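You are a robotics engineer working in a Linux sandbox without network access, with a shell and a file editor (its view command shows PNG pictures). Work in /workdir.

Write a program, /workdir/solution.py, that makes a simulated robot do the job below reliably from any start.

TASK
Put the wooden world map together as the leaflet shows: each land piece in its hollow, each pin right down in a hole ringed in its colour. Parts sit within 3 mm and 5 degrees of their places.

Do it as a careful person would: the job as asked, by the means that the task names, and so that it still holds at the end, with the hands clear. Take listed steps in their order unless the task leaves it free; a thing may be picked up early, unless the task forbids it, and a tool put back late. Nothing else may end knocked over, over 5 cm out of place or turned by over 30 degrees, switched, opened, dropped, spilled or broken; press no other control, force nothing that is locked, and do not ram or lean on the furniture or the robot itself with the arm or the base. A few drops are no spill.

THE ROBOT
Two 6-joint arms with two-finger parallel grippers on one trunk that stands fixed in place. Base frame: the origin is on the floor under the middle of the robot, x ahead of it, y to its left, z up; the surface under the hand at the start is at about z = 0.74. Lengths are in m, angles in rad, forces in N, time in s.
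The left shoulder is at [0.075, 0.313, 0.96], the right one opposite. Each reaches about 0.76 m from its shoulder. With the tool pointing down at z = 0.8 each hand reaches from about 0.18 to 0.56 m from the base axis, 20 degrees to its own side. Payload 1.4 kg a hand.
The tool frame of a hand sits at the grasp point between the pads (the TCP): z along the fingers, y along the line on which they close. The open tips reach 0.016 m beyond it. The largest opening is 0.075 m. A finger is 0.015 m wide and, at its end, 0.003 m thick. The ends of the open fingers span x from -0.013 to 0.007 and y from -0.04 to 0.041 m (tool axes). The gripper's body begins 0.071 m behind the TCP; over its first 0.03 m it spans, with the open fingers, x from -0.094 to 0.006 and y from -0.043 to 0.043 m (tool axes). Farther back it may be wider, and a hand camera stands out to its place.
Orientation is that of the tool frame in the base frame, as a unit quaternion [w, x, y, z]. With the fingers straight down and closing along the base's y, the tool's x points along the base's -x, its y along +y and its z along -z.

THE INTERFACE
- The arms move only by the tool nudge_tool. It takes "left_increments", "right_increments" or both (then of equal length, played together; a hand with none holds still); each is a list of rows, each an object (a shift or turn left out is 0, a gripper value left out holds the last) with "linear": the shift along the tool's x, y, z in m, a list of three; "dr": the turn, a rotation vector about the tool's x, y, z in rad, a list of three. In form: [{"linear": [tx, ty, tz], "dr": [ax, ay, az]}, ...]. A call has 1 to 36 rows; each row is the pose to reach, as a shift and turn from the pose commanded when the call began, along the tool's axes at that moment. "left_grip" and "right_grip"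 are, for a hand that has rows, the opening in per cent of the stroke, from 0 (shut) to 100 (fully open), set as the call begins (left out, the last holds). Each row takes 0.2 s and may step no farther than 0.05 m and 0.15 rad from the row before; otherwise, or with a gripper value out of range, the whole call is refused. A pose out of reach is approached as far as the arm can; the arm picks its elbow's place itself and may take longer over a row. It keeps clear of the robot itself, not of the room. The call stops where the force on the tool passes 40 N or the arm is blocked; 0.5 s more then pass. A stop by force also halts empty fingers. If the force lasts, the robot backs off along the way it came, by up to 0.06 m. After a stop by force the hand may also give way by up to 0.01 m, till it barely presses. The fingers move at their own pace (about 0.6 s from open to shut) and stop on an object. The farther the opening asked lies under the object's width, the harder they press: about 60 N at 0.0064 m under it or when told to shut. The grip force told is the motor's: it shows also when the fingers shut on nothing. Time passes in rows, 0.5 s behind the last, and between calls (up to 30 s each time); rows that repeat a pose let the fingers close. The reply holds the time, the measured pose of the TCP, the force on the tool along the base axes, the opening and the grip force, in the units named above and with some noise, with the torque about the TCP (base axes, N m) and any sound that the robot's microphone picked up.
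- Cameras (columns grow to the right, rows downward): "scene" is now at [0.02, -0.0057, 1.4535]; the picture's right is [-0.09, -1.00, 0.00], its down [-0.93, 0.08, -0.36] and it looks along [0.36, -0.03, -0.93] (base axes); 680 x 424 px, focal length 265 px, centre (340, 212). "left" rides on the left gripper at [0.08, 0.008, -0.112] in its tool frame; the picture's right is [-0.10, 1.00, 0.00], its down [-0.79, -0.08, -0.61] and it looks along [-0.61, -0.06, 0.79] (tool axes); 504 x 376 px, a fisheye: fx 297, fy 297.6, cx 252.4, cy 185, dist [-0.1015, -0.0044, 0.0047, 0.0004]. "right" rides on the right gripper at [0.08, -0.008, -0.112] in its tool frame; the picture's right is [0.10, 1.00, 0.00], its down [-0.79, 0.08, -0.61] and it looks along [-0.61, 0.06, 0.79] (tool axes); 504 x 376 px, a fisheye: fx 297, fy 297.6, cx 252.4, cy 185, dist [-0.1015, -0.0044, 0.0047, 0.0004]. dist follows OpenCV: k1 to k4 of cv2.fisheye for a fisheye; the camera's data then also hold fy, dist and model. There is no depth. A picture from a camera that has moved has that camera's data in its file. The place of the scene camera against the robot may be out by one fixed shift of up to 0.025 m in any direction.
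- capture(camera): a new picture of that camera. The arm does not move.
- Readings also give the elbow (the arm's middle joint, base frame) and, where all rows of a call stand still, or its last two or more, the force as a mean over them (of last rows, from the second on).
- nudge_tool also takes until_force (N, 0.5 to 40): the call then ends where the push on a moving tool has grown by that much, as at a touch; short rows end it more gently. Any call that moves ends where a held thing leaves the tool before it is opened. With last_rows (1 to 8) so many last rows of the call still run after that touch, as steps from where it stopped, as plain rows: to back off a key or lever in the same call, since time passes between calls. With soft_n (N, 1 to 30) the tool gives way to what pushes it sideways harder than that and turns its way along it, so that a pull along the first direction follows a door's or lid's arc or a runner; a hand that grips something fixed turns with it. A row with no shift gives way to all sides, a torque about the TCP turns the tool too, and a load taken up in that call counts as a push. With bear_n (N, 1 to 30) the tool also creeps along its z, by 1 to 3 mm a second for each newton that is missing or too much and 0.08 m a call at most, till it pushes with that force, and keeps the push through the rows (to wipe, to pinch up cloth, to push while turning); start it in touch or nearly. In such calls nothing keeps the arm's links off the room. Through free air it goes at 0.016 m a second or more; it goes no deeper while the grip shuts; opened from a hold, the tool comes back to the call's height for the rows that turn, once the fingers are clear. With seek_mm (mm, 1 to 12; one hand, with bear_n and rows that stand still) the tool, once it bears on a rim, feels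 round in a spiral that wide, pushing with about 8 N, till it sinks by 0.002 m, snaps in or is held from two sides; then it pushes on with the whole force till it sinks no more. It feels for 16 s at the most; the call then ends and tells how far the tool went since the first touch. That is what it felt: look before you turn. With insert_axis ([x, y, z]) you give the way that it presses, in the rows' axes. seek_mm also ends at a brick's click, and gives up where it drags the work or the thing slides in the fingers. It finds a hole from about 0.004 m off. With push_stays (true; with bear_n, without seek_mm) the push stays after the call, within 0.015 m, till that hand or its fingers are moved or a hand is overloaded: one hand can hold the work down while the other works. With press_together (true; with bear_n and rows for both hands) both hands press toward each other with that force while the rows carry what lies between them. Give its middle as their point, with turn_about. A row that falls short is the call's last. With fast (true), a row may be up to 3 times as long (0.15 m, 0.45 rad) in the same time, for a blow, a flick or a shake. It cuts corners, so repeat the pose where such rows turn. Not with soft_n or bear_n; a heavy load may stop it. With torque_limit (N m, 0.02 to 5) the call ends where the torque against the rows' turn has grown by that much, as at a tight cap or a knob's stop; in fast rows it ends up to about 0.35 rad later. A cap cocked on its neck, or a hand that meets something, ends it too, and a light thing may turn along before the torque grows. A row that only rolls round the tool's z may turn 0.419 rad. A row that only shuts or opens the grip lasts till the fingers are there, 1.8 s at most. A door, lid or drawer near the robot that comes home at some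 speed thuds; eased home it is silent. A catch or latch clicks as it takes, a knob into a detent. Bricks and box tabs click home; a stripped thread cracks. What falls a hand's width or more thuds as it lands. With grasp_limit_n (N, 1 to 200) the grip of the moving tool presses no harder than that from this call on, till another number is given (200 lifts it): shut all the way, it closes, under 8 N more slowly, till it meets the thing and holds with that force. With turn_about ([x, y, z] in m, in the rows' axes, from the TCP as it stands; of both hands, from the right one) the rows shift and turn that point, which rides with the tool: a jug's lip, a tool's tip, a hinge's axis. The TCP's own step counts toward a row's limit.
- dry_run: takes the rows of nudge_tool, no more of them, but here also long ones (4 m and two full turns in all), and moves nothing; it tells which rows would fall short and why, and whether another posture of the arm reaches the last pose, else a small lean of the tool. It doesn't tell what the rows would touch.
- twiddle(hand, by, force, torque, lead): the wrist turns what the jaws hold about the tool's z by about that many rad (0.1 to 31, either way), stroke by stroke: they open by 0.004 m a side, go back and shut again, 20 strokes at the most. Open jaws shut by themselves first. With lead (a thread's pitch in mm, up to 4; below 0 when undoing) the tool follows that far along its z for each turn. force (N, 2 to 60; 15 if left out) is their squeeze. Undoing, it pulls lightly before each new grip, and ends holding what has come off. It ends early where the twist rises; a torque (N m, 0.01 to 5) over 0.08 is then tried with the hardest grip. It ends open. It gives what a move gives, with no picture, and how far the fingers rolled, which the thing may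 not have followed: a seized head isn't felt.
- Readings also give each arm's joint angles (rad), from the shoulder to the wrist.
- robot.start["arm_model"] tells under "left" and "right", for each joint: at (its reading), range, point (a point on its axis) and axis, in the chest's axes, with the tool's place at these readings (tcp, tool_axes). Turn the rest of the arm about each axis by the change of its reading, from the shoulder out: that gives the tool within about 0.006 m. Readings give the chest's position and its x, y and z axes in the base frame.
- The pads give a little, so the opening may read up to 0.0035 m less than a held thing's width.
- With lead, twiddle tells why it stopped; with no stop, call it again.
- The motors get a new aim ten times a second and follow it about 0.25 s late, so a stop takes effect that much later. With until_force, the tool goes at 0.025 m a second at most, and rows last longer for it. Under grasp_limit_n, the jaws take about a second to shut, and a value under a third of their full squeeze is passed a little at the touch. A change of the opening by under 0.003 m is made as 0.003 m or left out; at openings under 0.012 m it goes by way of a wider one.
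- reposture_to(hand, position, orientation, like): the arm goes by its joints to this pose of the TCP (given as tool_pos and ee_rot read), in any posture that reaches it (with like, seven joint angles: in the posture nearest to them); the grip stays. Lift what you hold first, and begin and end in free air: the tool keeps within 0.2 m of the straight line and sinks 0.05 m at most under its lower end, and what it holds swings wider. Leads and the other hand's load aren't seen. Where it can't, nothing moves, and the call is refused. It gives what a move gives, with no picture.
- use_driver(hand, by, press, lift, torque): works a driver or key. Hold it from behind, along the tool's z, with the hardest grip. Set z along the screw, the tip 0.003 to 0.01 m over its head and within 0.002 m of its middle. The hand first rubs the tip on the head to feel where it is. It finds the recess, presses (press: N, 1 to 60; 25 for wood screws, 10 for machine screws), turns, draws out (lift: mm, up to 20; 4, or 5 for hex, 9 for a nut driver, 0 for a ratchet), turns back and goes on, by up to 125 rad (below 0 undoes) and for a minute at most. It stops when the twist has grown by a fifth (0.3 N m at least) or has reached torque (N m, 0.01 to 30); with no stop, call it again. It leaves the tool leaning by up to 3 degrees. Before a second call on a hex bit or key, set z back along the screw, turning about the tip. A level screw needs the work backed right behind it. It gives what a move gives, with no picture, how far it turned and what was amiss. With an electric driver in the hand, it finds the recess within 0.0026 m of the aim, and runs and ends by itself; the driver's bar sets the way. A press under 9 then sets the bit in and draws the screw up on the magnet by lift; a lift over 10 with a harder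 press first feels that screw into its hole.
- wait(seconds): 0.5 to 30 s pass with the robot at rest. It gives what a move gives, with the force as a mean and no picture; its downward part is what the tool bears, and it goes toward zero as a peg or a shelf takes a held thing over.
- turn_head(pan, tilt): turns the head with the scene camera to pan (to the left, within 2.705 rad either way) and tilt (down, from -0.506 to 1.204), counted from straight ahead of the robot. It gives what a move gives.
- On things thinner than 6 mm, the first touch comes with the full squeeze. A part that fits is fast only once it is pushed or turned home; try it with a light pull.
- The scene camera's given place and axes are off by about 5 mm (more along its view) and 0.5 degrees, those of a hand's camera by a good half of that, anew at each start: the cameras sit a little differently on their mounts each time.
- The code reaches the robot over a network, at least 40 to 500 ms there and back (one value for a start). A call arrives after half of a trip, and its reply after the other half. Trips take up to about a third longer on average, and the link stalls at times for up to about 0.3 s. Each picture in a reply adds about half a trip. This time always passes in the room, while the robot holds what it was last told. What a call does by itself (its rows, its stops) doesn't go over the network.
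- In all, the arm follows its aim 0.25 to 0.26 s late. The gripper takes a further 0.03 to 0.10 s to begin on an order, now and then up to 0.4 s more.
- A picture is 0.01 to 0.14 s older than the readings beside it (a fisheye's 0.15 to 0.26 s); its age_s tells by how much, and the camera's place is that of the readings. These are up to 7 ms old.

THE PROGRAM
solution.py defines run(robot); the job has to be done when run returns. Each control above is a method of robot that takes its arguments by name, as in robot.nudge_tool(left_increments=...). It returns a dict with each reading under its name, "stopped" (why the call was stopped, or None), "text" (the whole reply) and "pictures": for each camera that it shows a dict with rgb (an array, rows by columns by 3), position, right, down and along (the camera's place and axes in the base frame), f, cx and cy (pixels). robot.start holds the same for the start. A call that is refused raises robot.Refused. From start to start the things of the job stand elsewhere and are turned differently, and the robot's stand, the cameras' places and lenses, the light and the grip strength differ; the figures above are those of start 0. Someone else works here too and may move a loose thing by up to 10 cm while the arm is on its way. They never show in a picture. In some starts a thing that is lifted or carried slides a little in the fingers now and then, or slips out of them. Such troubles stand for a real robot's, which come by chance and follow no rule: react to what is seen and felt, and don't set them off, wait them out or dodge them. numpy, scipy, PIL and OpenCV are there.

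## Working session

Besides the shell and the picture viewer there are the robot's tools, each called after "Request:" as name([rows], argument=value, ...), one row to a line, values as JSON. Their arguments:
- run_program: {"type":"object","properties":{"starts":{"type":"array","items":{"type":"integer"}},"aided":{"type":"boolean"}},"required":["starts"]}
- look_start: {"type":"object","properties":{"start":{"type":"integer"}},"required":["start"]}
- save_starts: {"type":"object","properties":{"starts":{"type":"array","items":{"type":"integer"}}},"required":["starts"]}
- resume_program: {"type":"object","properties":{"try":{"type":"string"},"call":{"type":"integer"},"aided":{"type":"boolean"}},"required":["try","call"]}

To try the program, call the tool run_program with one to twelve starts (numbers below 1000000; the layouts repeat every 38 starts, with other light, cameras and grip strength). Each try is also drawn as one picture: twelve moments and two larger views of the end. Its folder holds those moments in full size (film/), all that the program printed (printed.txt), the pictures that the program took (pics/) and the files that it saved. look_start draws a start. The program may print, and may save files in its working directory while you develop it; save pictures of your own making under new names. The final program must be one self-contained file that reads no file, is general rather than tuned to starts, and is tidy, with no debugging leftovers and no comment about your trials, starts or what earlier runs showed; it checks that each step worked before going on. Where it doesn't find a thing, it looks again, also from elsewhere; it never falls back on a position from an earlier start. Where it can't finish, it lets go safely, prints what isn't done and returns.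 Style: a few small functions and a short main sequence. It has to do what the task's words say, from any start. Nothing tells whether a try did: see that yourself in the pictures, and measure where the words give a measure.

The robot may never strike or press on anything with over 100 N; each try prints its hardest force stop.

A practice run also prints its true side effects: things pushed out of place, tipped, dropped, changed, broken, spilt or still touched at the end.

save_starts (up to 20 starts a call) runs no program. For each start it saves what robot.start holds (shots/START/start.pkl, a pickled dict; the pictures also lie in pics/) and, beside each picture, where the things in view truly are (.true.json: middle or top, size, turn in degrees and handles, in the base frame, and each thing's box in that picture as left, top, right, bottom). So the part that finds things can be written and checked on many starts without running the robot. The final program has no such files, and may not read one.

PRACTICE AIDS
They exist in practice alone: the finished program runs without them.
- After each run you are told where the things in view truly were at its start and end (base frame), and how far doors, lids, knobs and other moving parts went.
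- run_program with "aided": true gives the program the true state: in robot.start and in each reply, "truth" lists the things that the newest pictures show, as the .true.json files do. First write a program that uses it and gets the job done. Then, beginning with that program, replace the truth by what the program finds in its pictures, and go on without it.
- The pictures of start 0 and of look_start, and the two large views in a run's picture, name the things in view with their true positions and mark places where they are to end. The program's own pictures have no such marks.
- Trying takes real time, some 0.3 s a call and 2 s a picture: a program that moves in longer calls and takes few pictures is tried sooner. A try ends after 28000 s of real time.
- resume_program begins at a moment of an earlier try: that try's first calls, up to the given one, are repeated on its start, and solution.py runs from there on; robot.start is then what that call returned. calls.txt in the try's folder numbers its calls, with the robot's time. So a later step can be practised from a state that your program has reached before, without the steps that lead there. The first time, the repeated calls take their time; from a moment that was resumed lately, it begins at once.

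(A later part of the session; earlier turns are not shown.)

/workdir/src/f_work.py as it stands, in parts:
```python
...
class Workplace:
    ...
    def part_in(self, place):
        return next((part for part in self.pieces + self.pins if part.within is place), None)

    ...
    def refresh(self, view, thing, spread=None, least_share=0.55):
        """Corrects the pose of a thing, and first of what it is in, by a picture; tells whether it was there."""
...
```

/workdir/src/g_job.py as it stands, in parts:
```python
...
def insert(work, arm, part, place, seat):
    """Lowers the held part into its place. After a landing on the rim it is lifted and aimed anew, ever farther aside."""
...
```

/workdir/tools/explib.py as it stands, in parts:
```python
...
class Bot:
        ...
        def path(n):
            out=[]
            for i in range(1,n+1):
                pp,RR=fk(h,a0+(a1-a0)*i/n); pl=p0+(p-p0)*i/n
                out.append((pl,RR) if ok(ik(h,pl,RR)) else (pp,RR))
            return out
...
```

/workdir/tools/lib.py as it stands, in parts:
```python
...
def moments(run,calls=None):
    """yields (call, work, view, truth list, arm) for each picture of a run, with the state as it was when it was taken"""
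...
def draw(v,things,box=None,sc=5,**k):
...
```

```bash
cd /workdir && cat src/b_vision.py src/c_find.py
```

```text
# ---------------------------------------------------------------- seeing

WIDE_SEARCH = 10, 8, 6, 4, 3, 2, 2


class View:
    """A picture, the pose of its camera, and the pixels that are hidden by the hand or lie outside the lens."""

    def __init__(self, picture, pose=None):
        self.rgb = cv2.GaussianBlur(np.asarray(picture['rgb'], np.float32), (0, 0), 0.7)
        self.focal = np.array([picture['f'], picture.get('fy', picture['f'])])
        self.centre = np.array([picture['cx'], picture['cy']])
        self.fisheye = picture.get('dist')
        if pose is None:
            pose = shift(*picture['position'])
            axes = np.transpose([picture[axis] for axis in ('right', 'down', 'along')])
            pose[:3, :3] = Rotation.from_matrix(axes).as_matrix()
        self.pose, self.grey = pose, None
        self.blind = np.pad(np.zeros(np.array(self.rgb.shape[:2]) - 8, np.uint8), 4, constant_values=1)

    def project(self, points):
        local = (points - self.pose[:3, 3]) @ self.pose[:3, :3]
        radius = norm(local[..., :2]) + 1e-9
        if self.fisheye is None:
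            reach = radius / np.maximum(local[..., 2], 1e-3)
        else:
            angle = np.arctan2(radius, local[..., 2])
            reach = angle * np.polyval([*self.fisheye[::-1], 1], angle ** 2)
        return local[..., :2] * (reach / radius)[..., None] * self.focal + self.centre

    def sample(self, image, pixels):
        pixels = np.clip(pixels, -5, 2000).astype(np.float32)
        return cv2.remap(image, pixels[..., 0], pixels[..., 1], cv2.INTER_LINEAR, borderMode=cv2.BORDER_REPLICATE)

    def cover_hand(self, tool, opening):
        rows, columns = np.indices(self.blind.shape)
        self.blind[(rows > self.centre[1] + 75) | (np.hypot(columns - self.centre[0], rows - self.centre[1]) > 262)] = 1
        outline = np.vstack([[0.0074, 0.028, -0.06], FINGER, [-0.07, 0.003, -0.055]])
        for side in (1, -1):
            points = along(outline * [1, side, 1] + [0, side * opening / 2, 0], 0.002, 0, closed=False)[0]
            corners = [np.int32(self.project(apply(tool, points)).round())]
            cv2.fillPoly(self.blind, corners, 1)
            cv2.polylines(self.blind, corners, True, 1, 7)

    def hidden_by(self, things):
        """The blind pixels together with those that the given things cover."""
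        cover = np.zeros_like(self.blind)
        for thing in things:
            pixels = np.clip(self.project(apply(thing.pose, thing.cloud)), 0, np.array(cover.shape[::-1]) - 1)
            cover[tuple(np.int32(pixels.round()).T[::-1])] = 1
        size = 3 if self.fisheye is None else 9
        return self.blind | cv2.dilate(cover, cv2.getStructuringElement(cv2.MORPH_ELLIPSE, (size, size)))

    def find_edges(self, pixels, normals, changes, span):
        """How far along each normal the expected change of colour lies, and how strong it is."""
        steps = np.arange(-span - 1, span + 1.1, 0.5)
        lines = pixels[:, None] + steps[:, None] * normals[:, None]
        profile = sum(self.sample(self.rgb, lines + k * outward(normals)[:, None]) for k in (-1, 0, 1)) / 3
        score = np.einsum('nsc,nc->ns', profile[:, 2:] - profile[:, :-2], changes) / (profile.mean((1, 2))[:, None] + 10)
        before, here, after = score[:, :-2], score[:, 1:-1], score[:, 2:]
        peaks = np.where((here >= before) & (here >= after), here, 0)
        best = np.arange(len(pixels)), np.argmax(peaks * np.exp(-0.5 * (steps[2:-2] / span) ** 2), 1)
        between = (before - after)[best] / ((before - 2 * here + after)[best] - 1e-9)
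        return steps[2:-2][best[1]] + np.clip(between / 4, -0.25, 0.25), peaks[best]

    def fit(self, edges, pose, spread, spans=(6, 4, 3, 2, 2), hide=(), **options):
        """Moves a pose until a model's edges lie on the picture's; gives it and the share of the edges found.

        The spread tells how far the pose may be off, along and about its own axes. A seventh figure is the number of
        pixels by which the whole outline may look too wide: the size of a small thing doesn't tell its distance.
        """
        blind, start, share = self.hidden_by(hide), pose, 0.0
        firmness = np.diag((2.0 / np.asarray(spread)) ** 2)
        for span in spans:
            rows = edges(apply(inv(pose), self.pose[None, :3, 3])[0], **options)
            rows = rows[self.sample(blind, self.project(apply(pose, rows[:, :3]))[None])[0] == 0] if len(rows) else rows
            if len(rows) < 10:
                return start, 0.0
            points = rows[:, :3]
            pixels = self.project(apply(pose, points))
            slopes = np.stack([self.project(apply(pose, points + 1e-5 * axis)) - pixels for axis in np.eye(3)], -1) / 1e-5
            normals = -outward(np.einsum('nij,nj->ni', slopes, rows[:, 3:6]))
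            normals /= norm(normals)[:, None] + 1e-9
            pull = np.einsum('ni,nij->nj', normals, slopes)
            pull = np.column_stack([pull, np.cross(points, pull), np.ones(len(pull))])[:, :len(spread)]
            offsets, strength = self.find_edges(pixels, normals, rows[:, 6:], span)
            miss, moved = offsets / 2, np.append(to_twist(inv(start) @ pose), 0)[:len(spread)]
            for _ in range(5):
                weights = np.clip(strength / 0.03 - 0.7, 0, 1) / (1 + (miss / (span / 6 + 0.2)) ** 2) * 16
                step = np.linalg.solve(pull.T @ (pull * weights[:, None]) + firmness,
                                       pull.T @ (weights * offsets) - firmness @ moved)
                miss = offsets - pull @ step
            pose = pose @ from_twist(step[:6])
            share = np.mean((strength > 0.025) & (abs(miss) < 1))
        return pose, share

    def flatten(self, middle, reach, z, cell, hide=()):
        """The picture redrawn on the level plane at height z: the cells' places, colours and whether they are seen."""
        xs, ys = (np.arange(c - r, c + r, cell) for c, r in zip(middle, np.broadcast_to(reach, 2)))
        places = np.stack([*np.meshgrid(xs, ys), np.full((len(ys), len(xs)), z)], -1)
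        pixels = self.project(places)
        return places, self.sample(self.rgb, pixels), self.sample(self.hidden_by(hide), pixels) == 0

    def table_grey(self, hide=()):
        _, colours, seen = self.flatten((0.45, 0), (0.2, 0.6), TABLE, 0.01, hide)
        return np.median(colours[seen & (np.ptp(colours, axis=-1) < 0.3 * colours.mean(-1))], 0)

    def tints(self, colours):
        logs = np.log(colours / self.grey + 0.02)
        return np.clip(logs[..., ::2] - logs[..., 1:2], -1.45, 1.45)

    def likeness(self, colours, tints):
        """From 1 for colours that have one of the tints to -1 for those far from all of them."""
        misses = norm(self.tints(colours)[..., None, :] - tints) / norm(np.array(tints))
        return np.clip((0.47 - misses.min(-1)) / 0.2, -1, 1)

    def matches(self, part, middle, reach, level, count, hide=()):
        """The poses at which a part, lying at the given level, best matches the picture; each with its score."""
        size = norm(part.outline).max()
        cell = np.sqrt(size) * (0.012 if self.fisheye is None else 0.008)
        places, colours, seen = self.flatten(middle, np.add(reach, size), level + part.thick, cell, hide)
        likeness, found = seen * self.likeness(colours, part.tints), []
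        layers = [(widened(part.outline, 0.008), -1), (part.outline, 1)]
        for score, pose in best_matches(places, likeness, layers, np.radians(np.arange(0, 360, 8)), count):
            near = (likeness > 0) & (norm(places - pose[:3, 3]) < size)
            tint = self.tints(colours[near][inside(part.outline, apply(inv(pose), places[near])[:, :2])])
            if len(tint):
                miss = norm(np.median(tint, 0) - part.tints[0]) / max(norm(np.array(part.tints[0])), 0.5)
                found.append((score - 0.8 * miss, pose @ part.under_top))
        return sorted(found, key=lambda match: -match[0])

    def shows_colour(self, pin, pose):
        """Whether the pin's colour shows where its head would be at this pose."""
        pixels = self.project(apply(pose, cylinder(0.004, 0.003, HEAD_LENGTH - 0.002)))[None]
        seen = self.sample(self.blind, pixels) == 0
        return seen.any() and np.mean(self.likeness(self.sample(self.rgb, pixels)[seen], pin.tints) > 0) > 0.75

    def streak(self, pin_pose):
        """How plainly a thin streak shows where a pin with this pose would have its shaft."""
        across = np.cross(pin_pose[:3, 2], self.pose[:3, 3] - pin_pose[:3, 3])
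        shaft = apply(pin_pose, np.outer(np.linspace(-0.004, -0.01, 7), [0, 0, 1]))
        pixels = self.project(shaft[:, None] + np.outer([-0.0037, -0.001, 0, 0.001, 0.0037], across / norm(across)))
        colours = np.log(self.sample(self.rgb, pixels) + 5)
        middle, flanks = colours[:, 1:4], colours[:, ::4]
        beyond = np.maximum(middle - flanks.max(1, keepdims=True), flanks.min(1, keepdims=True) - middle)
        return np.maximum(beyond, 0).max(1).mean() if not self.sample(self.blind, pixels).any() else np.nan


def best_matches(places, likeness, layers, directions, count):
    """The level poses at which a drawing, given as polygons with their values, best matches a map of likeness."""
    cell = places[0, 1, 0] - places[0, 0, 0]
    half = int(norm(layers[0][0]).max() / cell) + 2
    padded = np.pad(np.float32(likeness), half)
    scores = []
    for direction in directions:
        drawing = np.zeros((2 * half + 1,) * 2, np.float32)
        for polygon, value in layers:
            corners = polygon @ turn('z', direction)[:2, :2].T / cell + half
            cv2.fillPoly(drawing, [np.int32(corners * 16)], value, shift=4)
        drawing /= 2 * np.where(drawing > 0, (drawing > 0).sum(), (drawing < 0).sum())
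        scores.append(cv2.matchTemplate(padded, drawing, cv2.TM_CCORR))
    scores, found = np.array(scores), []
    for _ in range(count):
        k, i, j = np.unravel_index(scores.argmax(), scores.shape)
        found.append((scores[k, i, j], shift(*places[i, j]) @ turn('z', directions[k])))
        alike = np.cos(np.asarray(directions) - directions[k]) > 0.8
        scores[np.ix_(alike, *(abs(np.arange(n) - c) < 0.7 * half for n, c in zip(scores.shape[1:], (i, j))))] = -1
    return found



def in_reach(pose):
    return norm(abs(pose[:2, 3]) - ARM_FOOT[:2]) < 0.78


def find_board(view, board, middle, reach, directions, tilt):
    places, colours, seen = view.flatten(middle, reach + np.array([0.16, 0.26]), TABLE + BOARD_TOP, 0.003)
    warmth = (colours[..., 0] - colours[..., 2]) / (colours.sum(-1) + 20)
    layers = [(widened(board.outline, 0.02), -1), (board.outline, 1), *((hollow, -1) for hollow in board.hollows.values())]
    spans = (5, 4, 3, 2, 2) if view.fisheye is None else (16, 12, 8, 6, 4, 3, 2, 2)
    best = 0.6, None
    for _, pose in best_matches(places, seen * np.clip((-0.07 - warmth) / 0.05, -1, 1), layers, directions, 3):
        pose, share = view.fit(board.edges, pose @ shift(z=-BOARD_TOP), [0.03] * 3 + [tilt, tilt, 0.1], spans)
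        best = max(best, (share, pose), key=lambda entry: entry[0])
    if best[0] < 0.85: note('board share %.2f' % best[0])
    return best[1]


def find_leaflet(view, board):
    """The leaflet's pose, from the white strip along its foot."""
    places, colours, seen = view.flatten((0.62, 0), (0.3, 0.58), TABLE, 0.003, [board])
    white = np.where(seen, np.clip(((colours / view.grey).min(-1) - 1.3) / 0.15, -1, 1), -1)
    layers = [(rectangle(-0.02, 0.04, 0.24), -1), (rectangle(0, 0.04, 0.213), 1)]
    score, pose = best_matches(places, white, layers, np.radians(np.arange(-45, 46, 1.5)), 1)[0]
    if score < 0.5:
        raise Setback('the leaflet is not to be seen')
    return pose


def share_out(view, slabs, hide):
    """Gives each slab its best match in a picture of the whole table, the surest first and no two on one spot."""
    matches = [(score, pose, slab) for slab in slabs for score, pose in view.matches(slab, (0.45, 0), (0.33, 0.75), TABLE, 40, hide)
               if score > 0.3 and in_reach(pose)]
    found = {}
    for _, pose, slab in sorted(matches, key=lambda match: -match[0]):
        overlaps = [inside(widened(other.outline, 0.003), apply(inv(found[other]) @ pose, slab.cloud[::5])).mean() for other in found]
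        if slab not in found and max(overlaps, default=0) < 0.15:
            found[slab] = pose
    return found


def expectation(thing):
    """Where a thing is expected, how far it may be from there along and about its axes, and the search's spans."""
    if isinstance(thing, Board):
        return levelled(thing.pose), [0.004] * 3 + [0.01] * 3, WIDE_SEARCH
    if isinstance(thing, Pin):
        if isinstance(thing.within, Place):
            return settled(thing), [0.0005] * 3 + [0.005] * 3 + [3], WIDE_SEARCH[3:]
        if thing.within is not None:
            return thing.pose, [0.0007, 0.0007, 0.0012] + [0.005] * 3 + [3], WIDE_SEARCH[2:]
        return thing.pose, [0.0001, 0.01, 0.01, 0.15, 0.002, 0.002, 3], WIDE_SEARCH
    if isinstance(thing.within, Place):
        return settled(thing), [0.0006, 0.0006, 0.0003, 0.003, 0.003, 0.01], WIDE_SEARCH[3:]
    if thing.within is not None:
        return thing.pose, [0.002] * 3 + [0.02] * 3, WIDE_SEARCH[2:]
    return thing.pose, [0.005] * 3 + [0.012, 0.012, 0.05], WIDE_SEARCH


def find_pin(view, pin, pose, spread, spans):
    """The pose of a pin that is about where it is expected, else None. In the holder's loose holes it may lean."""
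    standing = isinstance(pin.within, Place)
    leaning = [0.002, 0.002, 0.002, 0.25, 0.25, 0.005, 3], WIDE_SEARCH
    for search in [(spread, spans)] + [leaning] * (standing and pin.within.colour is None):
        found, share = view.fit(pin.edges, pose, *search, foot=not standing)
        note('  refresh %s %.2f' % (pin.name, share), to_twist(inv(pin.pose) @ found) * 1000, '')
        if share > 0.3 if isinstance(pin.within, Arm) else share > 0.55 and view.shows_colour(pin, found):
            return found
    return None


def find_loose(view, part, point, heights, hide):
    """The pose of a part that lies near a point, on the table or on other things; None if it isn't to be seen."""
    is_pin, best = isinstance(part, Pin), (0.65, None)
    around = heights[map_cells(point + at_height(filled(rectangle(-0.11, 0.11, 0.11), 0.01), 0))]
    for level in [TABLE] + [TABLE + BOARD_TOP + 0.003] * bool((around > TABLE + 0.015).any()):
        slant, loose = (0.008, 0.003) if level == TABLE else (0.15, 0.008)
        spread = [loose, 0.005, 0.005, 0.2, 0.005, 0.005, 0.3] if is_pin else [0.006, 0.006, loose, slant, slant, 0.1]
        for score, pose in view.matches(part, point[:2], 0.11, level, 6, hide):
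            if score < 0.3:
                break
            pose, share = view.fit(part.edges, pose, spread, (8, 6, 4, 3, 2, 2))
            cloud = apply(pose, part.cloud)
            ground = heights[map_cells(cloud)]
            gap = cloud[:, 2].min() - np.median(ground) if is_pin else np.percentile(cloud[:, 2] - ground, 6)
            if share > 0.5: note('  candidate %s level %.3f score %.2f share %.2f gap %.1f' % (part.name, level, score, share, gap * 1000), pose[:3, 3] * 1000)
            if share > best[0] + 0.1 * (level > TABLE and best[1] is not None) and abs(gap) < 0.011:
                best = share, shift(z=-gap) @ pose
    return right_way_round(view, best[1]) if is_pin and best[1] is not None else best[1]


def right_way_round(view, pose):
    """The pose of a lying pin with its shaft at the end where it shows; None if the picture doesn't tell."""
    ends = [pose, pose @ shift(z=HEAD_LENGTH) @ turn('x', np.pi)]
    streaks = [view.streak(end) for end in ends]
    note('  streaks', np.array(streaks) * 100)
    return ends[np.argmax(streaks)] if np.max(streaks) > 2 * np.min(streaks) + 0.015 else None
```

```bash
cd /workdir && cat tools/build.py tools/ed.py tools/rep.py tools/pr.sh; ls; ls runs | tail -20
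```

```text
import sys,glob,re,argparse,pickle,base64
p=argparse.ArgumentParser(); p.add_argument('exp',nargs='*'); p.add_argument('--final',action='store_true'); p.add_argument('--resume',nargs=2)
p.add_argument('--calls',type=int,default=750); p.add_argument('--setbacks',type=int,default=8); A=p.parse_args()
s=''.join(open(f).read() for f in sorted(glob.glob('/workdir/src/[a-z]_*.py')))
if A.final:
    s=''.join(l for l in s.splitlines(True) if not re.search(r'(^\s*|: )note\(',l))
else:
    s+='\nMAX_CALLS, MAX_SETBACKS, RESUME = %d, %d, None\n'%(A.calls,A.setbacks)
    if A.resume:
        st=pickle.load(open(glob.glob(f'/workdir/runs/{A.resume[0]}*')[0]+'/states.pkl','rb'))[int(A.resume[1])]
        s+='import pickle, base64\nRESUME = pickle.loads(base64.b64decode(%r))\n'%base64.b64encode(pickle.dumps(st))
    s+=open('/workdir/tools/shim.py').read()
    for a in A.exp: s+='\n'+open(a).read()
compile(s,'solution.py','exec')
open('/workdir/solution.py','w').write(s.rstrip('\n')+'\n'); print(len(s.splitlines()),'lines')
def _p(f): return '/workdir/'+f if '/' in f else '/workdir/src/%s.py'%f
def sub(f,a,b,c=1):
    f=_p(f); s=open(f).read(); assert a in s,(f,a); open(f,'w').write(s.replace(a,b,c))
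def between(f,a,b,new):
    f=_p(f); s=open(f).read(); i=s.index(a); j=s.index(b,i+1) if b else len(s); open(f,'w').write(s[:i]+new+s[j:])
import pickle,sys,re,glob; sys.path.insert(0,'/workdir/tools')
from lib import *
for d in sorted(sum([glob.glob('/workdir/runs/'+a+'*') for a in sys.argv[1:]],[])):
    L=open(d+'/printed.txt').read().splitlines(); print('==',d.split('/')[-1],L[-1][:60])
    for l in L:
        if re.search('SETBACK|RESYNC|SHORT|SOUND|REFUSED|Looking|Error|STOPPED',l): print(l[:150])
    ins=[]; 
    for l in L:
        if ' plan ' in l: ins.append(0)
        if 'INSERT' in l: ins[-1]+=1
    print('   inserts',''.join('%x'%min(i,15) for i in ins), 'surveys',sum(' survey ' in l for l in L))
    s,log=pickle.load(open(d+'/log.pkl','rb')); B=Board(); last={}; holes={}; pins={}
    for n,k,r in log:
        for t in (r.get('truth') or []) if n=='capture' else []:
            if 'map pin' in t['name']: pins[id(t)]=t
            else: last[t['name']]=t
    if not last: continue
    B.put(tpose(last['map board'])); out=[]
    for p in B.pieces:
        t=last[NAMES[p.name]]; e=tw(p.hollow.pose,tpose(t)); out.append('%.1f/%.0f/%.0f'%(norm(e[:2]),e[2],np.degrees(abs(e[5])/1000))); p.put(p.hollow.pose)
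    print('   pieces',*out); out=[]
    for h in [h for p in B.pieces for h in p.holes]:
        t=[t for t in pins.values() if norm(t['centre'][:2]-h.pose[:2,3])<0.004 and t['name'].startswith(h.colour)]
        out.append('%.0f/t%d'%(t[-1]['centre'][2]*1000-771,t[-1]['tilt']) if t else '-')
    print('   pins',*out)
#!/bin/bash
# pr.sh RUN from to [all]
awk -v a=$2 -v b=$3 '{c=substr($1,2)+0} c>=a&&c<=b' /workdir/runs/$1*/printed.txt | if [ -z "$4" ]; then grep -v "refresh.*\] $\|candidate"; else cat; fi | sed 's/  */ /g' | cut -c1-170
pics
runs
shots
solution.py
src
src_v1
src_v2
src_v3
src_v4
src_v5
src_v6
start0
tools
v
024_start9
025_start239
025_start252
025_start255
025_start263
026_start263
027_start228
027_start245
027_start246
027_start253
027_start293
027_start301
028_start246
029_start318
029_start321
029_start322
029_start323
029_start331
029_start340
030_start318
```

```bash
cd /workdir && cp -r src src_v7 && cat tools/t_tilt.py && cat tools/lib.py && cat tools/shim.py
```

```text
import sys,re; sys.path.insert(0,'/workdir/tools')
from lib import *
import lib; lib.note=lambda *a:None
rows=[]
for d in sorted(sum([glob.glob('/workdir/runs/'+a+'*') for a in sys.argv[1:]],[])):
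    run=d.split('/')[-1]
    calls={int(re.search(r'\[(\d+) p',l)[1]) for l in open(d+'/printed.txt') if 'CHECK' in l and ' pin' in l}
    for c,w,v,T,a in moments(run,calls):
        for pin in w.pins:
            if pin.within not in w.holes: continue
            if norm(v.project(pin.pose[:3,3])-[252,95])>70: continue
            if not w.refresh(v,pin.within): continue
            H=pin.within.pose; t=[t for t in T if 'map pin' in t['name'] and t['name'].startswith(pin.colour) and norm(t['centre'][:2]-H[:2,3])<0.025]
            ray=H[:3,3]-v.pose[:3,3]; ray/=norm(ray)
            if not t or -ray[2]>0.85: continue
            facing=H@turn('z',np.arctan2(*(ray@H[:3,:3])[1::-1]))
            P,share=v.fit(pin.edges,facing,[0.0002,0.002,0.004,0.005,0.005,0.005,0.5],(4,3,2,2),foot=False)
            o=(inv(facing)@P)[:3,3]*1000
            if share>.55: rows.append((t[0]['tilt'],o[1],o[2],t[0]['centre'][2]*1000-771,share,run,c,pin.colour))
A=np.array([r[:5] for r in rows])
for t in np.unique(A[:,0]):
    m=A[:,0]==t; print(t,m.sum(),'u',np.percentile(abs(A[m,1]),[50,90,100]),'z',np.percentile(A[m,2]-A[m,3],[0,10,50,90,100]))
for r in rows:
    if r[0]>2 or abs(r[1])>.6 or abs(r[2])>1.3: print(np.array(r[:5]),r[5:])
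import glob,pickle,sys,json
for _f in sorted(glob.glob('/workdir/src/[a-z]_*.py')): exec(compile(open(_f).read(),_f,'exec'))
np.set_printoptions(precision=2, suppress=True, linewidth=220)
def note(*a): print('   ',*a)
def load_pic(png):
    d=json.load(open(png[:-4]+'.json')); d['rgb']=cv2.imread(png)[...,::-1].copy(); return d
def truth_of(start):
    out={}
    for f in glob.glob(f'/workdir/shots/{start%38}/pics/*.true.json'):
        d=json.load(open(f))
        for t in [v for v in d.values() if isinstance(v,list)][0]: out[(t['name'],tuple(t['centre']))]=t
    return list(out.values())
NAMES={'Greenland':'greenland piece','South America':'south america piece','North America':'north america piece','Australia':'australia piece','Europe':'europe piece','Africa':'africa piece','Asia':'asia piece','board':'map board'}
def tpose(t): return shift(t['centre'][0],t['centre'][1],t['foot_top_z'][0])@turn('z',np.radians(t['yaw']))
def tw(a,b): return to_twist(inv(a)@b)*1000
class _R: pass
def pics_of(run): return sorted(glob.glob(f'/workdir/runs/{run}/pics/*.png'),key=lambda f:(int(f.split('/')[-1].split('_')[0]),f))
def truth(p): return ''
def moments(run,calls=None):
    """yields (call, work, view, truth list, arm) for each picture of a run, with the state as it was when it was taken"""
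    start,log=pickle.load(open(f'/workdir/runs/{run}/log.pkl','rb')); states=pickle.load(open(f'/workdir/runs/{run}/states.pkl','rb'))
    r=_R(); r.start=start; w=Workplace(r); caps=[i for i,e in enumerate(log) if e[0]=='capture']; fs=pics_of(run)[-len(caps):]
    things,places=[w.board,w.holder,w.leaflet,*w.pieces,*w.pins],[*(p.hollow for p in w.pieces),*w.holes,*w.holder.holes,*w.arms,None]
    for i,f in zip(caps,fs):
        if i+1 not in states or calls is not None and i+1 not in calls: continue
        st=states[i+1]; cam=log[i][1]['camera']
        for t,(o,k) in zip(things,st['things']): t.offset,t.within=o,places[k]
        for a,d in zip(w.arms,st['arms']): vars(a).update(d)
        vars(w).update(st['work']); pic=dict(log[i][2]['pictures'][cam],rgb=cv2.imread(f)[...,::-1].copy())
        if cam=='scene':
            v=View(pic); v.pose,v.grey=w.head_error@v.pose,v.table_grey(); a=None
        else:
            a=w.arms[cam=='right']; v=View(pic,a.tool@a.mount); v.cover_hand(a.tool,a.opening); v.grey=a.grey
        yield i+1,w,v,log[i][2].get('truth') or [],a
def draw(v,things,box=None,sc=5,**k):
    im=cv2.resize((255*(v.rgb/255.)**0.8).clip(0,255).astype('uint8')[...,::-1],None,fx=sc,fy=sc,interpolation=cv2.INTER_CUBIC)
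    for t,pose in things:
        P=v.project(apply(pose,t.edges(apply(inv(pose),v.pose[None,:3,3])[0],**k)[:,:3]))
        for p,b in zip(P,v.sample(v.blind,P[None])[0]): cv2.circle(im,tuple(int(c) for c in (p+.5)*sc),1,(255,0,255) if b else (0,255,0),-1)
        if isinstance(t,Pin): cv2.circle(im,tuple(int(c) for c in (v.project(apply(pose,t.marks))[0]+.5)*sc),3,(255,255,0),1)
    if box:
        c=np.int32(np.clip(P.mean(0),box,np.array(v.rgb.shape[1::-1])-box)); im=im[(c[1]-box)*sc:(c[1]+box)*sc,(c[0]-box)*sc:(c[0]+box)*sc]
    return im

# ================================================================ development shim
import pickle as _pickle, traceback as _traceback, time as _time
np.set_printoptions(precision=2, suppress=True, linewidth=220)
_run, _bring, _get_bearings = run, bring, get_bearings
class _Stop(BaseException): pass
class _Recorder:
    def __init__(s, robot):
        s.r = robot; s.start = robot.start; s.Refused = robot.Refused; s.log = []; s.truth = {}; s.last = robot.start
        s.npic = len(robot.start.get('pictures', {})); s.states = {}; s.setbacks = 0
        if RESUME: s.start = dict(robot.start, pictures={c: dict(p, rgb=np.zeros((376, 504, 3), np.uint8)) for c, p in RESUME['cameras'].items()})
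    def __getattr__(s, name):
        def call(**k):
            if len(s.log) >= MAX_CALLS or s.setbacks >= MAX_SETBACKS: raise _Stop()
            try: out = getattr(s.r, name)(**k)
            except s.Refused as e:
                s.log.append((name, dict(k), str(e))); print('REFUSED', name, e); raise
            rec = dict(out); rec['text'] = rec.get('text', '')[:3000 * (name != 'capture')]; rec['pictures'] = {c: {a: b for a, b in p.items() if a != 'rgb'} for c, p in out.get('pictures', {}).items()}
            s.log.append((name, _pickle.loads(_pickle.dumps(k)), rec)); s.npic += len(rec['pictures'])
            if 'left_tool_pos' in out: s.last = out
            if out.get('truth'): s.truth = out['truth']
            if out.get('stopped'): print('   [%d] STOPPED' % len(s.log), out['stopped'])
            for line in out.get('text', '').splitlines():
                if 'sound' in line or 'heard' in line: print('   [%d] SOUND' % len(s.log), line)
            if name == 'capture' and WORK: s.states[len(s.log)] = snapshot(WORK[0])
            return out
        return call
REC, WORK = None, []
def _everything(w): return [w.board, w.holder, w.leaflet, *w.pieces, *w.pins], [*(p.hollow for p in w.pieces), *w.holes, *w.holder.holes, *w.arms, None]
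def snapshot(w):
    things, places = _everything(w)
    return dict(things=[(t.offset, places.index(t.within)) for t in things], arms=[{k: v for k, v in vars(a).items() if k != 'robot'} for a in w.arms],
                work=dict(head_error=w.head_error, head_doubt=w.head_doubt, not_table=w.not_table), unparked=[w.arms.index(a) for a in w.unparked],
                cameras={c: {a: b for a, b in p.items() if a != 'rgb'} for c, p in REC.start['pictures'].items()})
def restore(w, state):
    things, places = _everything(w)
    for t, (offset, k) in zip(things, state['things']): t.offset, t.within = offset, places[k]
    for a, d in zip(w.arms, state['arms']): vars(a).update(d)
    vars(w).update(state['work']); w.unparked = [w.arms[k] for k in state['unparked']]
def get_bearings(work):
    WORK[:] = [work]
    if not RESUME: return _get_bearings(work)
    restore(work, RESUME); return True
def bring(work, part, goal):
    REC.states[len(REC.log)] = snapshot(work); note('BRING', part.name, goal.name, 'cpu %.0f' % _time.process_time())
    return _bring(work, part, goal)
def note(*a):
    REC.setbacks += a[0] == 'SETBACK'
    print('   [%d p%d t%.0f]' % (len(REC.log), REC.npic - 1, REC.last['time_s']), *a)
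def force(arm): return np.array(REC.last[arm.name + '_ft_force'])
def truth(part):
    T = REC.truth if isinstance(REC.truth, list) else [t for v in REC.truth.values() for t in v]
    key = part.name.lower().replace(' pin', ' map pin')
    T = [t for t in T if t['name'].startswith(key)]
    if not T or part.pose is None: return ''
    t = min(T, key=lambda t: norm(np.array(t['centre']) - part.pose[:3, 3]))
    return 'T%s %s t%s' % (t['centre'][:2], t['foot_top_z'], t['tilt'])
def run(robot):
    global REC
    REC = _Recorder(robot); t0 = _time.time()
    try: _run(REC)
    except _Stop: print('BUDGET USED UP')
    except Exception: print(_traceback.format_exc())
    if 'REPLAY' not in globals():
        _pickle.dump((REC.start, REC.log), open('log.pkl', 'wb')); _pickle.dump(REC.states, open('states.pkl', 'wb'))
    print(' ' * 2600 + '\nreal %.0f s, cpu %.0f s, setbacks %d' % (_time.time() - t0, _time.process_time(), REC.setbacks), 'undone', WORK and undone(WORK[0]))
```

```bash
cd /workdir && grep -h "CHECK .* pin" runs/029*/printed.txt | sed 's/  */ /g' | cut -c1-150 | head -70
```

```text
 [300 p106 t680] CHECK blue pin [ 0.08 -0.04 -0.44] app 0.3 top -0.3 ang 47 T[0.326, -0.315] [0.756, 0.786] t0
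 [332 p115 t745] CHECK green pin [-0.01 0.31 -0.52] app 0.5 top -0.4 ang 47 T[0.408, -0.286] [0.756, 0.786] t0
 [366 p124 t831] CHECK yellow pin [-0. 0.05 0. ] app 0.0 top 0.0 ang 47 T[0.401, -0.246] [0.756, 0.786] t0
 [395 p132 t901] CHECK yellow pin [-0.58 0.01 0.82] app 0.9 top 0.6 ang 47 T[0.336, -0.187] [0.756, 0.787] t5
 [431 p142 t996] CHECK red pin [ 0.01 -0.06 -0.92] app 0.7 top -0.6 ang 47 T[0.439, -0.199] [0.756, 0.786] t0
 [458 p150 t1059] CHECK green pin [-0.18 0.26 -0.93] app 0.8 top -0.7 ang 47 T[0.34, -0.088] [0.756, 0.786] t0
 [486 p158 t1123] CHECK blue pin [-0.23 0.36 -0.69] app 0.7 top -0.5 ang 47 T[0.412, -0.054] [0.756, 0.786] t0
 [514 p166 t1189] CHECK red pin [ 0.02 -0.02 -0.8 ] app 0.6 top -0.6 ang 47 T[0.413, -0.022] [0.756, 0.786] t0
 [520 p168 t1198] CHECK green pin [-0.13 0.18 -0.76] app 0.6 top -0.6 ang 50 T[0.34, -0.088] [0.756, 0.786] t0
 [522 p169 t1201] CHECK blue pin [-0.25 0.43 -0.44] app 0.6 top -0.3 ang 47 T[0.412, -0.054] [0.756, 0.786] t0
 [522 p169 t1201] CHECK red pin [ 0.09 -0.12 -0.87] app 0.7 top -0.6 ang 49 T[0.413, -0.022] [0.756, 0.786] t0
 [524 p170 t1205] CHECK blue pin [ 0.04 -0.02 -0.87] app 0.7 top -0.6 ang 49 T[0.326, -0.315] [0.756, 0.786] t0
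 [526 p171 t1209] CHECK red pin [ 0.03 -0.1 -0.67] app 0.5 top -0.5 ang 49 T[0.439, -0.199] [0.756, 0.786] t0
 [528 p172 t1211] CHECK yellow pin [-0.54 1.29 0.37] app 1.4 top 0.2 ang 45 T[0.336, -0.187] [0.756, 0.787] t5
 [530 p173 t1214] CHECK green pin [ 0. 0.08 -0.37] app 0.3 top -0.3 ang 47 T[0.407, -0.285] [0.756, 0.786] t0
 [530 p173 t1214] CHECK yellow pin [-0.01 0.08 -0.14] app 0.1 top -0.1 ang 47 T[0.401, -0.246] [0.756, 0.786] t0
 [276 p105 t615] CHECK blue pin [ 0.08 0.01 -0.3 ] app 0.2 top -0.2 ang 47 T[0.273, -0.219] [0.756, 0.786] t0
 [306 p113 t688] CHECK green pin [ 0.58 -0. -1.16] app 1.1 top -0.8 ang 47 T[0.354, -0.189] [0.756, 0.786] t2
 [334 p121 t758] CHECK yellow pin [-0.11 -0.02 -0.76] app 0.6 top -0.5 ang 48 T[0.347, -0.15] [0.756, 0.786] t1
 [363 p129 t824] CHECK yellow pin [-0.01 -0.28 -0.42] app 0.4 top -0.3 ang 47 T[0.483, 0.278] [0.746, 0.776] t0
 [389 p137 t879] CHECK yellow pin [ 0.24 0.1 -0.66] app 0.6 top -0.5 ang 48 T[0.282, -0.092] [0.756, 0.786] t0
 [416 p145 t945] CHECK red pin [ 0. 0.01 -0.53] app 0.4 top -0.4 ang 48 T[0.386, -0.103] [0.756, 0.786] t0
 [440 p153 t994] CHECK green pin [-0.16 0.08 -0.84] app 0.7 top -0.6 ang 47 T[0.286, 0.008] [0.756, 0.786] t0
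 [464 p160 t1044] CHECK blue pin [-0.02 -0.3 -0.78] app 0.7 top -0.5 ang 47 T[0.481, 0.28] [0.746, 0.776] t0
 [487 p168 t1082] CHECK blue pin [ 0.13 0.15 -1.23] app 1.0 top -0.9 ang 48 T[0.357, 0.042] [0.756, 0.786] t0
 [510 p176 t1120] CHECK red pin [ 0.01 0.01 -0.76] app 0.6 top -0.5 ang 47 T[0.358, 0.074] [0.756, 0.786] t0
 [519 p178 t1154] CHECK green pin [-0.09 0.03 -0.55] app 0.4 top -0.4 ang 50 T[0.286, 0.008] [0.756, 0.786] t0
 [521 p179 t1159] CHECK blue pin [ 0.13 0.13 -0.95] app 0.8 top -0.7 ang 51 T[0.357, 0.042] [0.756, 0.786] t0
 [521 p179 t1159] CHECK red pin [ 0.01 0. -0.54] app 0.4 top -0.4 ang 48 T[0.358, 0.074] [0.756, 0.786] t0
 [525 p180 t1173] CHECK blue pin [-0.07 0.01 -0.21] app 0.2 top -0.2 ang 50 T[0.273, -0.219] [0.756, 0.786] t0
 [527 p181 t1177] CHECK red pin [-0.03 0.07 -0.57] app 0.5 top -0.4 ang 49 T[0.386, -0.103] [0.756, 0.786] t0
 [529 p182 t1182] CHECK yellow pin [ 0.08 0.06 -0.26] app 0.2 top -0.2 ang 51 T[0.282, -0.092] [0.756, 0.786] t0
 [531 p183 t1187] CHECK green pin [ 0.14 -0.34 0.26] app 0.4 top 0.2 ang 46 T[0.353, -0.188] [0.756, 0.786] t1
 [531 p183 t1187] CHECK yellow pin [ 0.03 -0.01 0.29] app 0.2 top 0.2 ang 49 T[0.347, -0.15] [0.756, 0.786] t1
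 [289 p98 t705] CHECK red pin [-0.38 0.1 -1.13] app 1.0 top -0.8 ang 47 T[0.272, -0.269] [0.756, 0.786] t0
 [316 p106 t775] CHECK blue pin [-0.35 0.04 -0.76] app 0.7 top -0.5 ang 46 T[0.277, -0.238] [0.756, 0.786] t0
 [347 p115 t859] CHECK green pin [ 0.04 -0.01 -0.87] app 0.7 top -0.6 ang 47 T[0.353, -0.212] [0.756, 0.786] t0
 [375 p123 t928] CHECK red pin [-0.46 -0.21 -0.8 ] app 0.8 top -0.6 ang 47 T[0.268, -0.093] [0.756, 0.787] t2
 [402 p131 t997] CHECK yellow pin [-0.5 0.84 1.91] app 1.8 top 1.4 ang 48 T[0.37, -0.115] [0.76, 0.792] t6
 [413 p133 t1020] CHECK yellow pin [-0.12 0.22 2.41] app 1.9 top 1.7 ang 48 T[0.369, -0.116] [0.76, 0.792] t6
 [422 p135 t1041] CHECK yellow pin [-0.21 0.33 -0.5 ] app 0.5 top -0.4 ang 47 T[0.369, -0.115] [0.756, 0.786] t0
 [511 p167 t1232] CHECK yellow pin [-1.5 -0.68 1.19] app 1.9 top 0.8 ang 47 T[0.311, -0.05] [0.757, 0.789] t6
 [540 p175 t1299] CHECK green pin [-0.04 0.03 -1.03] app 0.8 top -0.7 ang 48 T[0.31, -0.009] [0.756, 0.786] t0
 [567 p184 t1355] CHECK blue pin [ 0.05 0.05 -0.56] app 0.4 top -0.4 ang 48 T[0.393, 0.011] [0.756, 0.786] t0
 [575 p186 t1378] CHECK green pin [ 0.11 0. -0.78] app 0.6 top -0.6 ang 50 T[0.353, -0.212] [0.756, 0.786] t0
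 [580 p187 t1398] CHECK red pin [-0.28 0.07 -1.15] app 1.0 top -0.8 ang 49 T[0.272, -0.269] [0.756, 0.786] t0
 [580 p187 t1398] CHECK blue pin [-0.33 0.09 -0.61] app 0.6 top -0.4 ang 44 T[0.277, -0.238] [0.756, 0.786] t0
 [582 p188 t1403] CHECK blue pin [ 0.1 0.1 -0.57] app 0.5 top -0.4 ang 49 T[0.393, 0.011] [0.756, 0.786] t0
 [586 p189 t1418] CHECK red pin [-0.11 -0.05 -3.76] app 3.0 top -2.8 ang 51 T[0.268, -0.093] [0.756, 0.786] t1
 [588 p190 t1421] CHECK yellow pin [-0.25 -0.01 -0.88] app 0.7 top -0.6 ang 49 T[0.368, -0.115] [0.756, 0.786] t0
 [590 p191 t1424] CHECK yellow pin [-1.07 -0.72 1.21] app 1.6 top 0.8 ang 43 T[0.311, -0.049] [0.757, 0.789] t5
 [590 p191 t1424] CHECK green pin [-0.15 -0.06 -0.24] app 0.2 top -0.2 ang 50 T[0.31, -0.009] [0.756, 0.786] t0
 [261 p96 t556] CHECK blue pin [-0.14 0.02 -0.67] app 0.5 top -0.5 ang 47 T[0.253, -0.259] [0.756, 0.786] t0
 [295 p105 t644] CHECK green pin [ 0.34 -0.05 -0.61] app 0.6 top -0.4 ang 47 T[0.336, -0.236] [0.756, 0.786] t0
 [324 p113 t716] CHECK yellow pin [-0.1 -0. -0.42] app 0.3 top -0.3 ang 47 T[0.332, -0.196] [0.756, 0.786] t0
 [352 p121 t784] CHECK yellow pin [ 0.11 0.03 -0.66] app 0.5 top -0.5 ang 47 T[0.271, -0.133] [0.756, 0.786] t0
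 [380 p129 t853] CHECK red pin [-0. 0. -1.04] app 0.8 top -0.7 ang 47 T[0.373, -0.152] [0.756, 0.786] t0
 [408 p137 t915] CHECK green pin [-0.05 -0.02 -0. ] app 0.1 top 0.0 ang 48 T[0.284, -0.035] [0.756, 0.786] t0
 [437 p145 t979] CHECK blue pin [-0.05 0.05 -0.47] app 0.4 top -0.3 ang 47 T[0.358, -0.006] [0.756, 0.786] t0
 [464 p153 t1030] CHECK red pin [ 0. -0. -0.7] app 0.5 top -0.5 ang 48 T[0.36, 0.026] [0.756, 0.786] t0
 [471 p155 t1051] CHECK green pin [-0.09 -0.03 -0.01] app 0.1 top -0.0 ang 50 T[0.284, -0.035] [0.756, 0.786] t0
 [477 p157 t1069] CHECK blue pin [ 0.21 0.16 -0.64] app 0.6 top -0.5 ang 52 T[0.357, -0.005] [0.756, 0.786] t0
 [477 p157 t1069] CHECK red pin [-0.02 -0.04 -0.52] app 0.4 top -0.4 ang 49 T[0.36, 0.026] [0.756, 0.786] t0
 [481 p158 t1084] CHECK blue pin [-0.14 0.02 -0.57] app 0.5 top -0.4 ang 50 T[0.253, -0.259] [0.756, 0.786] t0
 [483 p159 t1088] CHECK red pin [ 0. 0. -0.95] app 0.7 top -0.7 ang 49 T[0.373, -0.152] [0.756, 0.786] t0
 [485 p160 t1092] CHECK yellow pin [ 0.1 0.05 -0.45] app 0.4 top -0.3 ang 50 T[0.271, -0.133] [0.756, 0.786] t0
 [487 p161 t1097] CHECK green pin [ 0.03 -0.08 -0.29] app 0.2 top -0.2 ang 47 T[0.336, -0.236] [0.756, 0.786] t0
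 [487 p161 t1097] CHECK yellow pin [-0.02 0.06 -0.19] app 0.2 top -0.1 ang 49 T[0.332, -0.196] [0.756, 0.786] t0
 [369 p133 t801] CHECK blue pin [ 0.02 0.05 -0.65] app 0.5 top -0.5 ang 48 T[0.471, 0.146] [0.746, 0.776] t0
 [404 p142 t873] CHECK blue pin [ 0.28 -0.12 -0.33] app 0.4 top -0.2 ang 47 T[0.323, -0.315] [0.756, 0.786] t1
```

```bash
cd /workdir && tools/pr.sh 029_start318 367 396; cat tools/t_track.py; cat tools/t_log.py
```

```text
 [371 p125 t846] at [-1.35 0.46 -2. 3.11 -2.97 -1.62] [-3.1 0.9 -0.4]
 [375 p126 t850] at [-0.98 0.43 -0.71 -1.01 -4.39 -0.75] [0.4 0.8 0.1]
 [376 p126 t852] width 12.0 10.5
 [377 p127 t852] refresh yellow pin UNSEEN
 [382 p129 t862] INSERT yellow pin [ 0.34 -0.57 18.11] [ 3.24 -3.2 -4.36] [ 0.2 -0.6 0.3] T[0.336, -0.188] [0.774, 0.806] t5
 [384 p130 t867] INSERT yellow pin [-0.09 0.47 7.93] [-1.04 -0.41 2.72] [0.7 0. 5.4] T[0.336, -0.187] [0.764, 0.795] t5
 [385 p130 t875] PUSHED [-2.57 4.53 -7.69 10.89 6.04 2.24] [0.9, -1.0, 1.3] 32
 [387 p131 t876] INSERT yellow pin [ 0.44 -0.05 -1.03] [-0.76 -4.42 4.9 ] [-0.4 -0.5 0.5] T[0.336, -0.187] [0.756, 0.787] t5
 [395 p132 t901] CHECK yellow pin [-0.58 0.01 0.82] app 0.9 top 0.6 ang 47 T[0.336, -0.187] [0.756, 0.787] t5
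 [395 p132 t901] BRING red pin hole in Europe cpu 28
 [395 p132 t901] plan red pin left to hole in Europe [ 0.43 -0.21] cost 2.39 hold 7 lean 0.68 leeway 0.0
import pickle,sys,glob
s,log=pickle.load(open(glob.glob(f'/workdir/runs/{sys.argv[1]}*')[0]+'/log.pkl','rb')); prev=None
for i in range(int(sys.argv[2]),min(int(sys.argv[3]),len(log))):
    n,k,r=log[i]
    T=[(t['name'][:10],t['centre'],t['yaw'],t['tilt']) for t in (r.get('truth') or []) if any(t['name'].startswith(a) for a in sys.argv[4:])] if n=='capture' else []
    if T and T!=prev: print(i+1,*T); prev=T
import pickle,sys; sys.path.insert(0,'tools')
from lib import *
s,log=pickle.load(open(f'/workdir/runs/{sys.argv[1]}/log.pkl','rb')); side=sys.argv[2]
for i in range(int(sys.argv[3])-1,int(sys.argv[4])):
    n,k,r=log[i]
    if side+'_tool_pos' in r: print(i+1,r[side+'_tool_pos'],r[side+'_ft_force'],r[side+'_width'],len(k.get(side+'_increments',[])),r[side+'_joint angles'],r['time_s'],r['stopped'],np.array(k[side+'_increments'][-1]['linear'])*1000 if side+'_increments' in k else '',[r[q] for q in r if 'reach' in q])
    else: print(i+1,n,k)
```

```bash
cd /workdir && tools/pr.sh 029_start322 376 423
```

```text
 [380 p124 t946] at [-0.82 -1.52 -1.64 -1.77 -6.46 -4.58] [1.3 0.2 0.9]
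 [383 p125 t949] at [-0.52 0.39 -0.84 1.21 -3.19 -4.59] [-2.5 1.1 -0.2]
 [384 p125 t951] width 12.0 11.0
 [390 p128 t962] INSERT yellow pin [ 2.43 0.47 20.05] [ 2.31 -6.34 -0.58] [1. 0. 1.4] T[0.37, -0.115] [0.777, 0.807] t0
 [392 p129 t966] INSERT yellow pin [0.23 0. 7.94] [ 9.33 -4.46 -1.28] [ 0.8 -0.5 4.4] T[0.369, -0.114] [0.765, 0.795] t0
 [393 p129 t972] PUSHED [-1.04 7.28 7.75 0.1 -2.46 0.03] [3.6, -3.2, 1.2] 24
 [395 p130 t974] INSERT yellow pin [-0.21 -1.16 0.83] [ -1.51 -20.35 7.67] [-1. 0.7 -0.5] T[0.371, -0.117] [0.761, 0.791] t1
 [402 p131 t997] CHECK yellow pin [-0.5 0.84 1.91] app 1.8 top 1.4 ang 48 T[0.37, -0.115] [0.76, 0.792] t6
 [402 p131 t997] plan yellow pin right to hole in Africa [ 0.35 -0.12] cost 0.40 hold 6 lean 0.20 leeway 0.0
 [409 p132 t1013] PUSHED [ -3.83 13.87 11.55 -22.85 -1.76 1.8 ] [-0.2, -0.4, 1.9] 28
 [413 p133 t1020] CHECK yellow pin [-0.12 0.22 2.41] app 1.9 top 1.7 ang 48 T[0.369, -0.116] [0.76, 0.792] t6
 [413 p133 t1020] plan yellow pin right to hole in Africa [ 0.35 -0.12] cost 0.42 hold 6 lean 0.21 leeway 0.0
 [418 p134 t1034] PUSHED [-0.55 11.61 -8.36 -8.96 -1.73 0.41] [0.7, -0.9, 1.6] 27
 [422 p135 t1041] CHECK yellow pin [-0.21 0.33 -0.5 ] app 0.5 top -0.4 ang 47 T[0.369, -0.115] [0.756, 0.786] t0
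 [422 p135 t1041] BRING yellow pin hole in Asia cpu 28
 [422 p135 t1041] plan yellow pin left to hole in Asia [ 0.29 -0.06] cost 0.12 hold 0 lean 0.02 leeway 0.0
```

```bash
cd /workdir && tools/pr.sh 029_start322 423 512 | cut -c1-140 | head -40; cat > tools/t_inhand.py <<'E'
import sys,re; sys.path.insert(0,'/workdir/tools')
from lib import *
import lib; lib.note=lambda *a:None
ims=[]
for spec in sys.argv[1:]:
    run,*cs=spec.split(':')
    for c,w,v,T,a in moments(run,set(map(int,cs))):
        pin=w.part_in(a); w.refresh(v,pin); ims.append(draw(v,[(pin,pin.pose)],box=40,sc=5))
cv2.imwrite('/workdir/v/m.png',np.hstack(ims))
E
```

```text
 [426 p136 t1057] at [-0.64 -2.04 -3.03 4.83 0.88 -1.97] [-0.3 0.5 0.2]
 [431 p137 t1063] at [-0.9 -0.48 -0.8 0.71 -4.99 0.71] [ 4.3 -1.5 -1. ]
 [432 p137 t1064] width 12.0 11.0
 [438 p140 t1075] INSERT yellow pin [-0.71 -2.26 18.45] [-0.25 -6.31 2.33] [-0.5 -0.1 0.1] T[0.31, -0.051] [0.774, 0.806] t7
 [440 p141 t1079] INSERT yellow pin [-0.95 0.42 11.48] [-0.26 0.5 -2.27] [ 0.4 -0.8 6. ] T[0.311, -0.048] [0.767, 0.799] t7
 [442 p142 t1085] INSERT yellow pin [ 0.83 0.57 11.52] [ 2.07 -0.71 0.47] [0.1 1.2 4.8] T[0.312, -0.048] [0.767, 0.799] t7
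 [444 p143 t1090] INSERT yellow pin [ 0.96 0.43 11.49] [-1.55 -1.95 0.52] [-0.1 -1.6 7.7] T[0.313, -0.048] [0.767, 0.799] t7
 [446 p144 t1095] INSERT yellow pin [ 1.86 -0.41 11.47] [2.43 2.45 0.93] [-0.4 0. 6.4] T[0.313, -0.048] [0.767, 0.799] t7
 [448 p145 t1100] INSERT yellow pin [ 0.05 2.62 11.75] [-2.34 1.44 -0.4 ] [-0.5 0.7 5. ] T[0.311, -0.046] [0.767, 0.799] t7
 [449 p145 t1105] PUSHED [ -3.95 18.38 16.04 -29.45 -4.57 6.93] [-1.2, 1.5, 0.8] 16
 [451 p146 t1106] INSERT yellow pin [ 2.87 0.87 12.14] [ 3.63 9.54 -5.16] [-2.7 3.1 -0.4] T[0.314, -0.047] [0.768, 0.8] t7
 [453 p147 t1111] INSERT yellow pin [ 0.06 -0.9 11.25] [-1.35 0.1 2.89] [-0.4 0.7 5. ] T[0.312, -0.049] [0.767, 0.799] t7
 [454 p147 t1115] PUSHED [ 5.46 14.2 20.17 -32.28 -8.27 -2.57] [-1.2, 2.2, 0.9] 16
 [456 p148 t1116] INSERT yellow pin [ 0.99 -4.05 14.03] [-1.89 15.75 -6.2 ] [-0.9 1.7 0.1] T[0.313, -0.053] [0.77, 0.801] t7
 [459 p149 t1122] INSERT yellow pin [-3.73 -1.12 15.56] [-6.13 5.62 -5.56] [ 0.2 0.9 -0.4] T[0.309, -0.049] [0.772, 0.803] t7
 [461 p150 t1126] INSERT yellow pin [ 0.05 2.16 11.52] [ 0.62 -0.31 -1.5 ] [-1.9 1.2 4.1] T[0.312, -0.046] [0.767, 0.799] t7
 [462 p150 t1130] PUSHED [ 5.52 26.46 3.64 -22.39 -6.64 -0.65] [2.5, -3.6, 3.5] 16
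 [464 p151 t1132] INSERT yellow pin [-1.3 3.09 11.37] [ 1.01 5.54 -2.28] [ 2.2 -1.5 0.7] T[0.311, -0.045] [0.767, 0.799] t7
 [466 p152 t1136] INSERT yellow pin [ 0.23 -2.83 11.22] [-0.51 -0.67 4.44] [ 1.6 -4.1 5.8] T[0.313, -0.051] [0.767, 0.799] t7
 [467 p152 t1141] PUSHED [ 3.19 18.02 11.17 -28.58 -7.19 1.37] [-2.1, 2.3, 4.0] 16
 [469 p153 t1142] INSERT yellow pin [ 0.28 -2.93 11.95] [-5.4 6.15 -1. ] [-1.1 1.2 1.1] T[0.313, -0.051] [0.768, 0.8] t7
 [471 p154 t1146] INSERT yellow pin [ 2.75 0.67 11.34] [0.57 1.31 3.53] [ 0.5 -0.9 7.9] T[0.315, -0.048] [0.767, 0.799] t7
 [472 p154 t1151] PUSHED [ -0.6 18.69 13.6 -29.33 -3.61 5.23] [-0.4, -2.8, 6.2] 16
 [474 p155 t1152] INSERT yellow pin [ 2.71 0.74 12.32] [-3.12 1.98 -2.19] [-1. 1.4 0.8] T[0.315, -0.047] [0.768, 0.8] t7
 [476 p156 t1156] INSERT yellow pin [-3.26 2.64 11.33] [0.69 1.7 4.68] [0. 1.1 5. ] T[0.309, -0.045] [0.767, 0.799] t7
 [477 p156 t1161] PUSHED [ -0.04 30.39 -5.12 -17.27 -6.56 2.2 ] [1.3, -0.8, 3.6] 15
 [479 p157 t1162] INSERT yellow pin [-4.66 5.82 10.86] [ 3.99 11.31 -1.79] [ 1.4 -2.3 -0.1] T[0.308, -0.042] [0.767, 0.799] t7
 [482 p158 t1167] INSERT yellow pin [-3.44 2.66 17.99] [-4.33 1.49 3.35] [-1.7 0.8 0.1] T[0.309, -0.045] [0.774, 0.806] t7
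 [484 p159 t1172] INSERT yellow pin [ 2.02 -4.22 11.33] [-2.61 1.94 0.8 ] [-1.6 2.6 6.4] T[0.314, -0.052] [0.767, 0.799] t7
 [485 p159 t1176] PUSHED [ 1.84 27.9 -1.77 -16.86 -0.38 5.73] [2.2, -2.6, 5.7] 16
 [487 p160 t1177] INSERT yellow pin [ 2.41 -3.97 11.26] [ 2.03 7.36 -3. ] [ 1.3 -0.5 0.8] T[0.314, -0.052] [0.767, 0.799] t7
 [490 p161 t1182] INSERT yellow pin [ 1.64 -3.84 18.78] [1.1 1.86 0.98] [-0.7 -0.5 0.7] T[0.313, -0.052] [0.775, 0.806] t7
 [492 p162 t1187] INSERT yellow pin [-1.72 3.35 11.14] [-5.41 -1.83 0.84] [ 0.3 -0.2 7.6] T[0.31, -0.045] [0.767, 0.799] t7
 [493 p162 t1191] PUSHED [ -0.65 20.58 10.79 -28.36 -3.69 6.23] [1.8, -2.8, 4.8] 15
 [495 p163 t1192] INSERT yellow pin [-0.42 4.96 11.09] [-5.85 1.35 -4.03] [ 0.9 -0.6 -0.6] T[0.311, -0.043] [0.767, 0.799] t7
 [498 p164 t1197] INSERT yellow pin [ 0.57 3.21 17.45] [-0.07 4.32 2.07] [-0.7 -0.3 0.4] T[0.313, -0.045] [0.774, 0.805] t7
 [500 p165 t1202] INSERT yellow pin [-1.6 -1.96 7.88] [-2.58 3.81 4.57] [-3.4 4.1 4.2] T[0.311, -0.05] [0.764, 0.796] t7
 [501 p165 t1206] PUSHED [-0.25 0.99 6.24 -9.44 3.74 4.61] [-3.1, 3.9, 0.9] 16
 [503 p166 t1208] INSERT yellow pin [-1.11 -1.86 1.63] [ 4.3 -4.94 6.71] [-1. 2.2 0.4] T[0.311, -0.05] [0.758, 0.789] t6
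 [511 p167 t1232] CHECK yellow pin [-1.5 -0.68 1.19] app 1.9 top 0.8 ang 47 T[0.311, -0.05] [0.757, 0.789] t6
```

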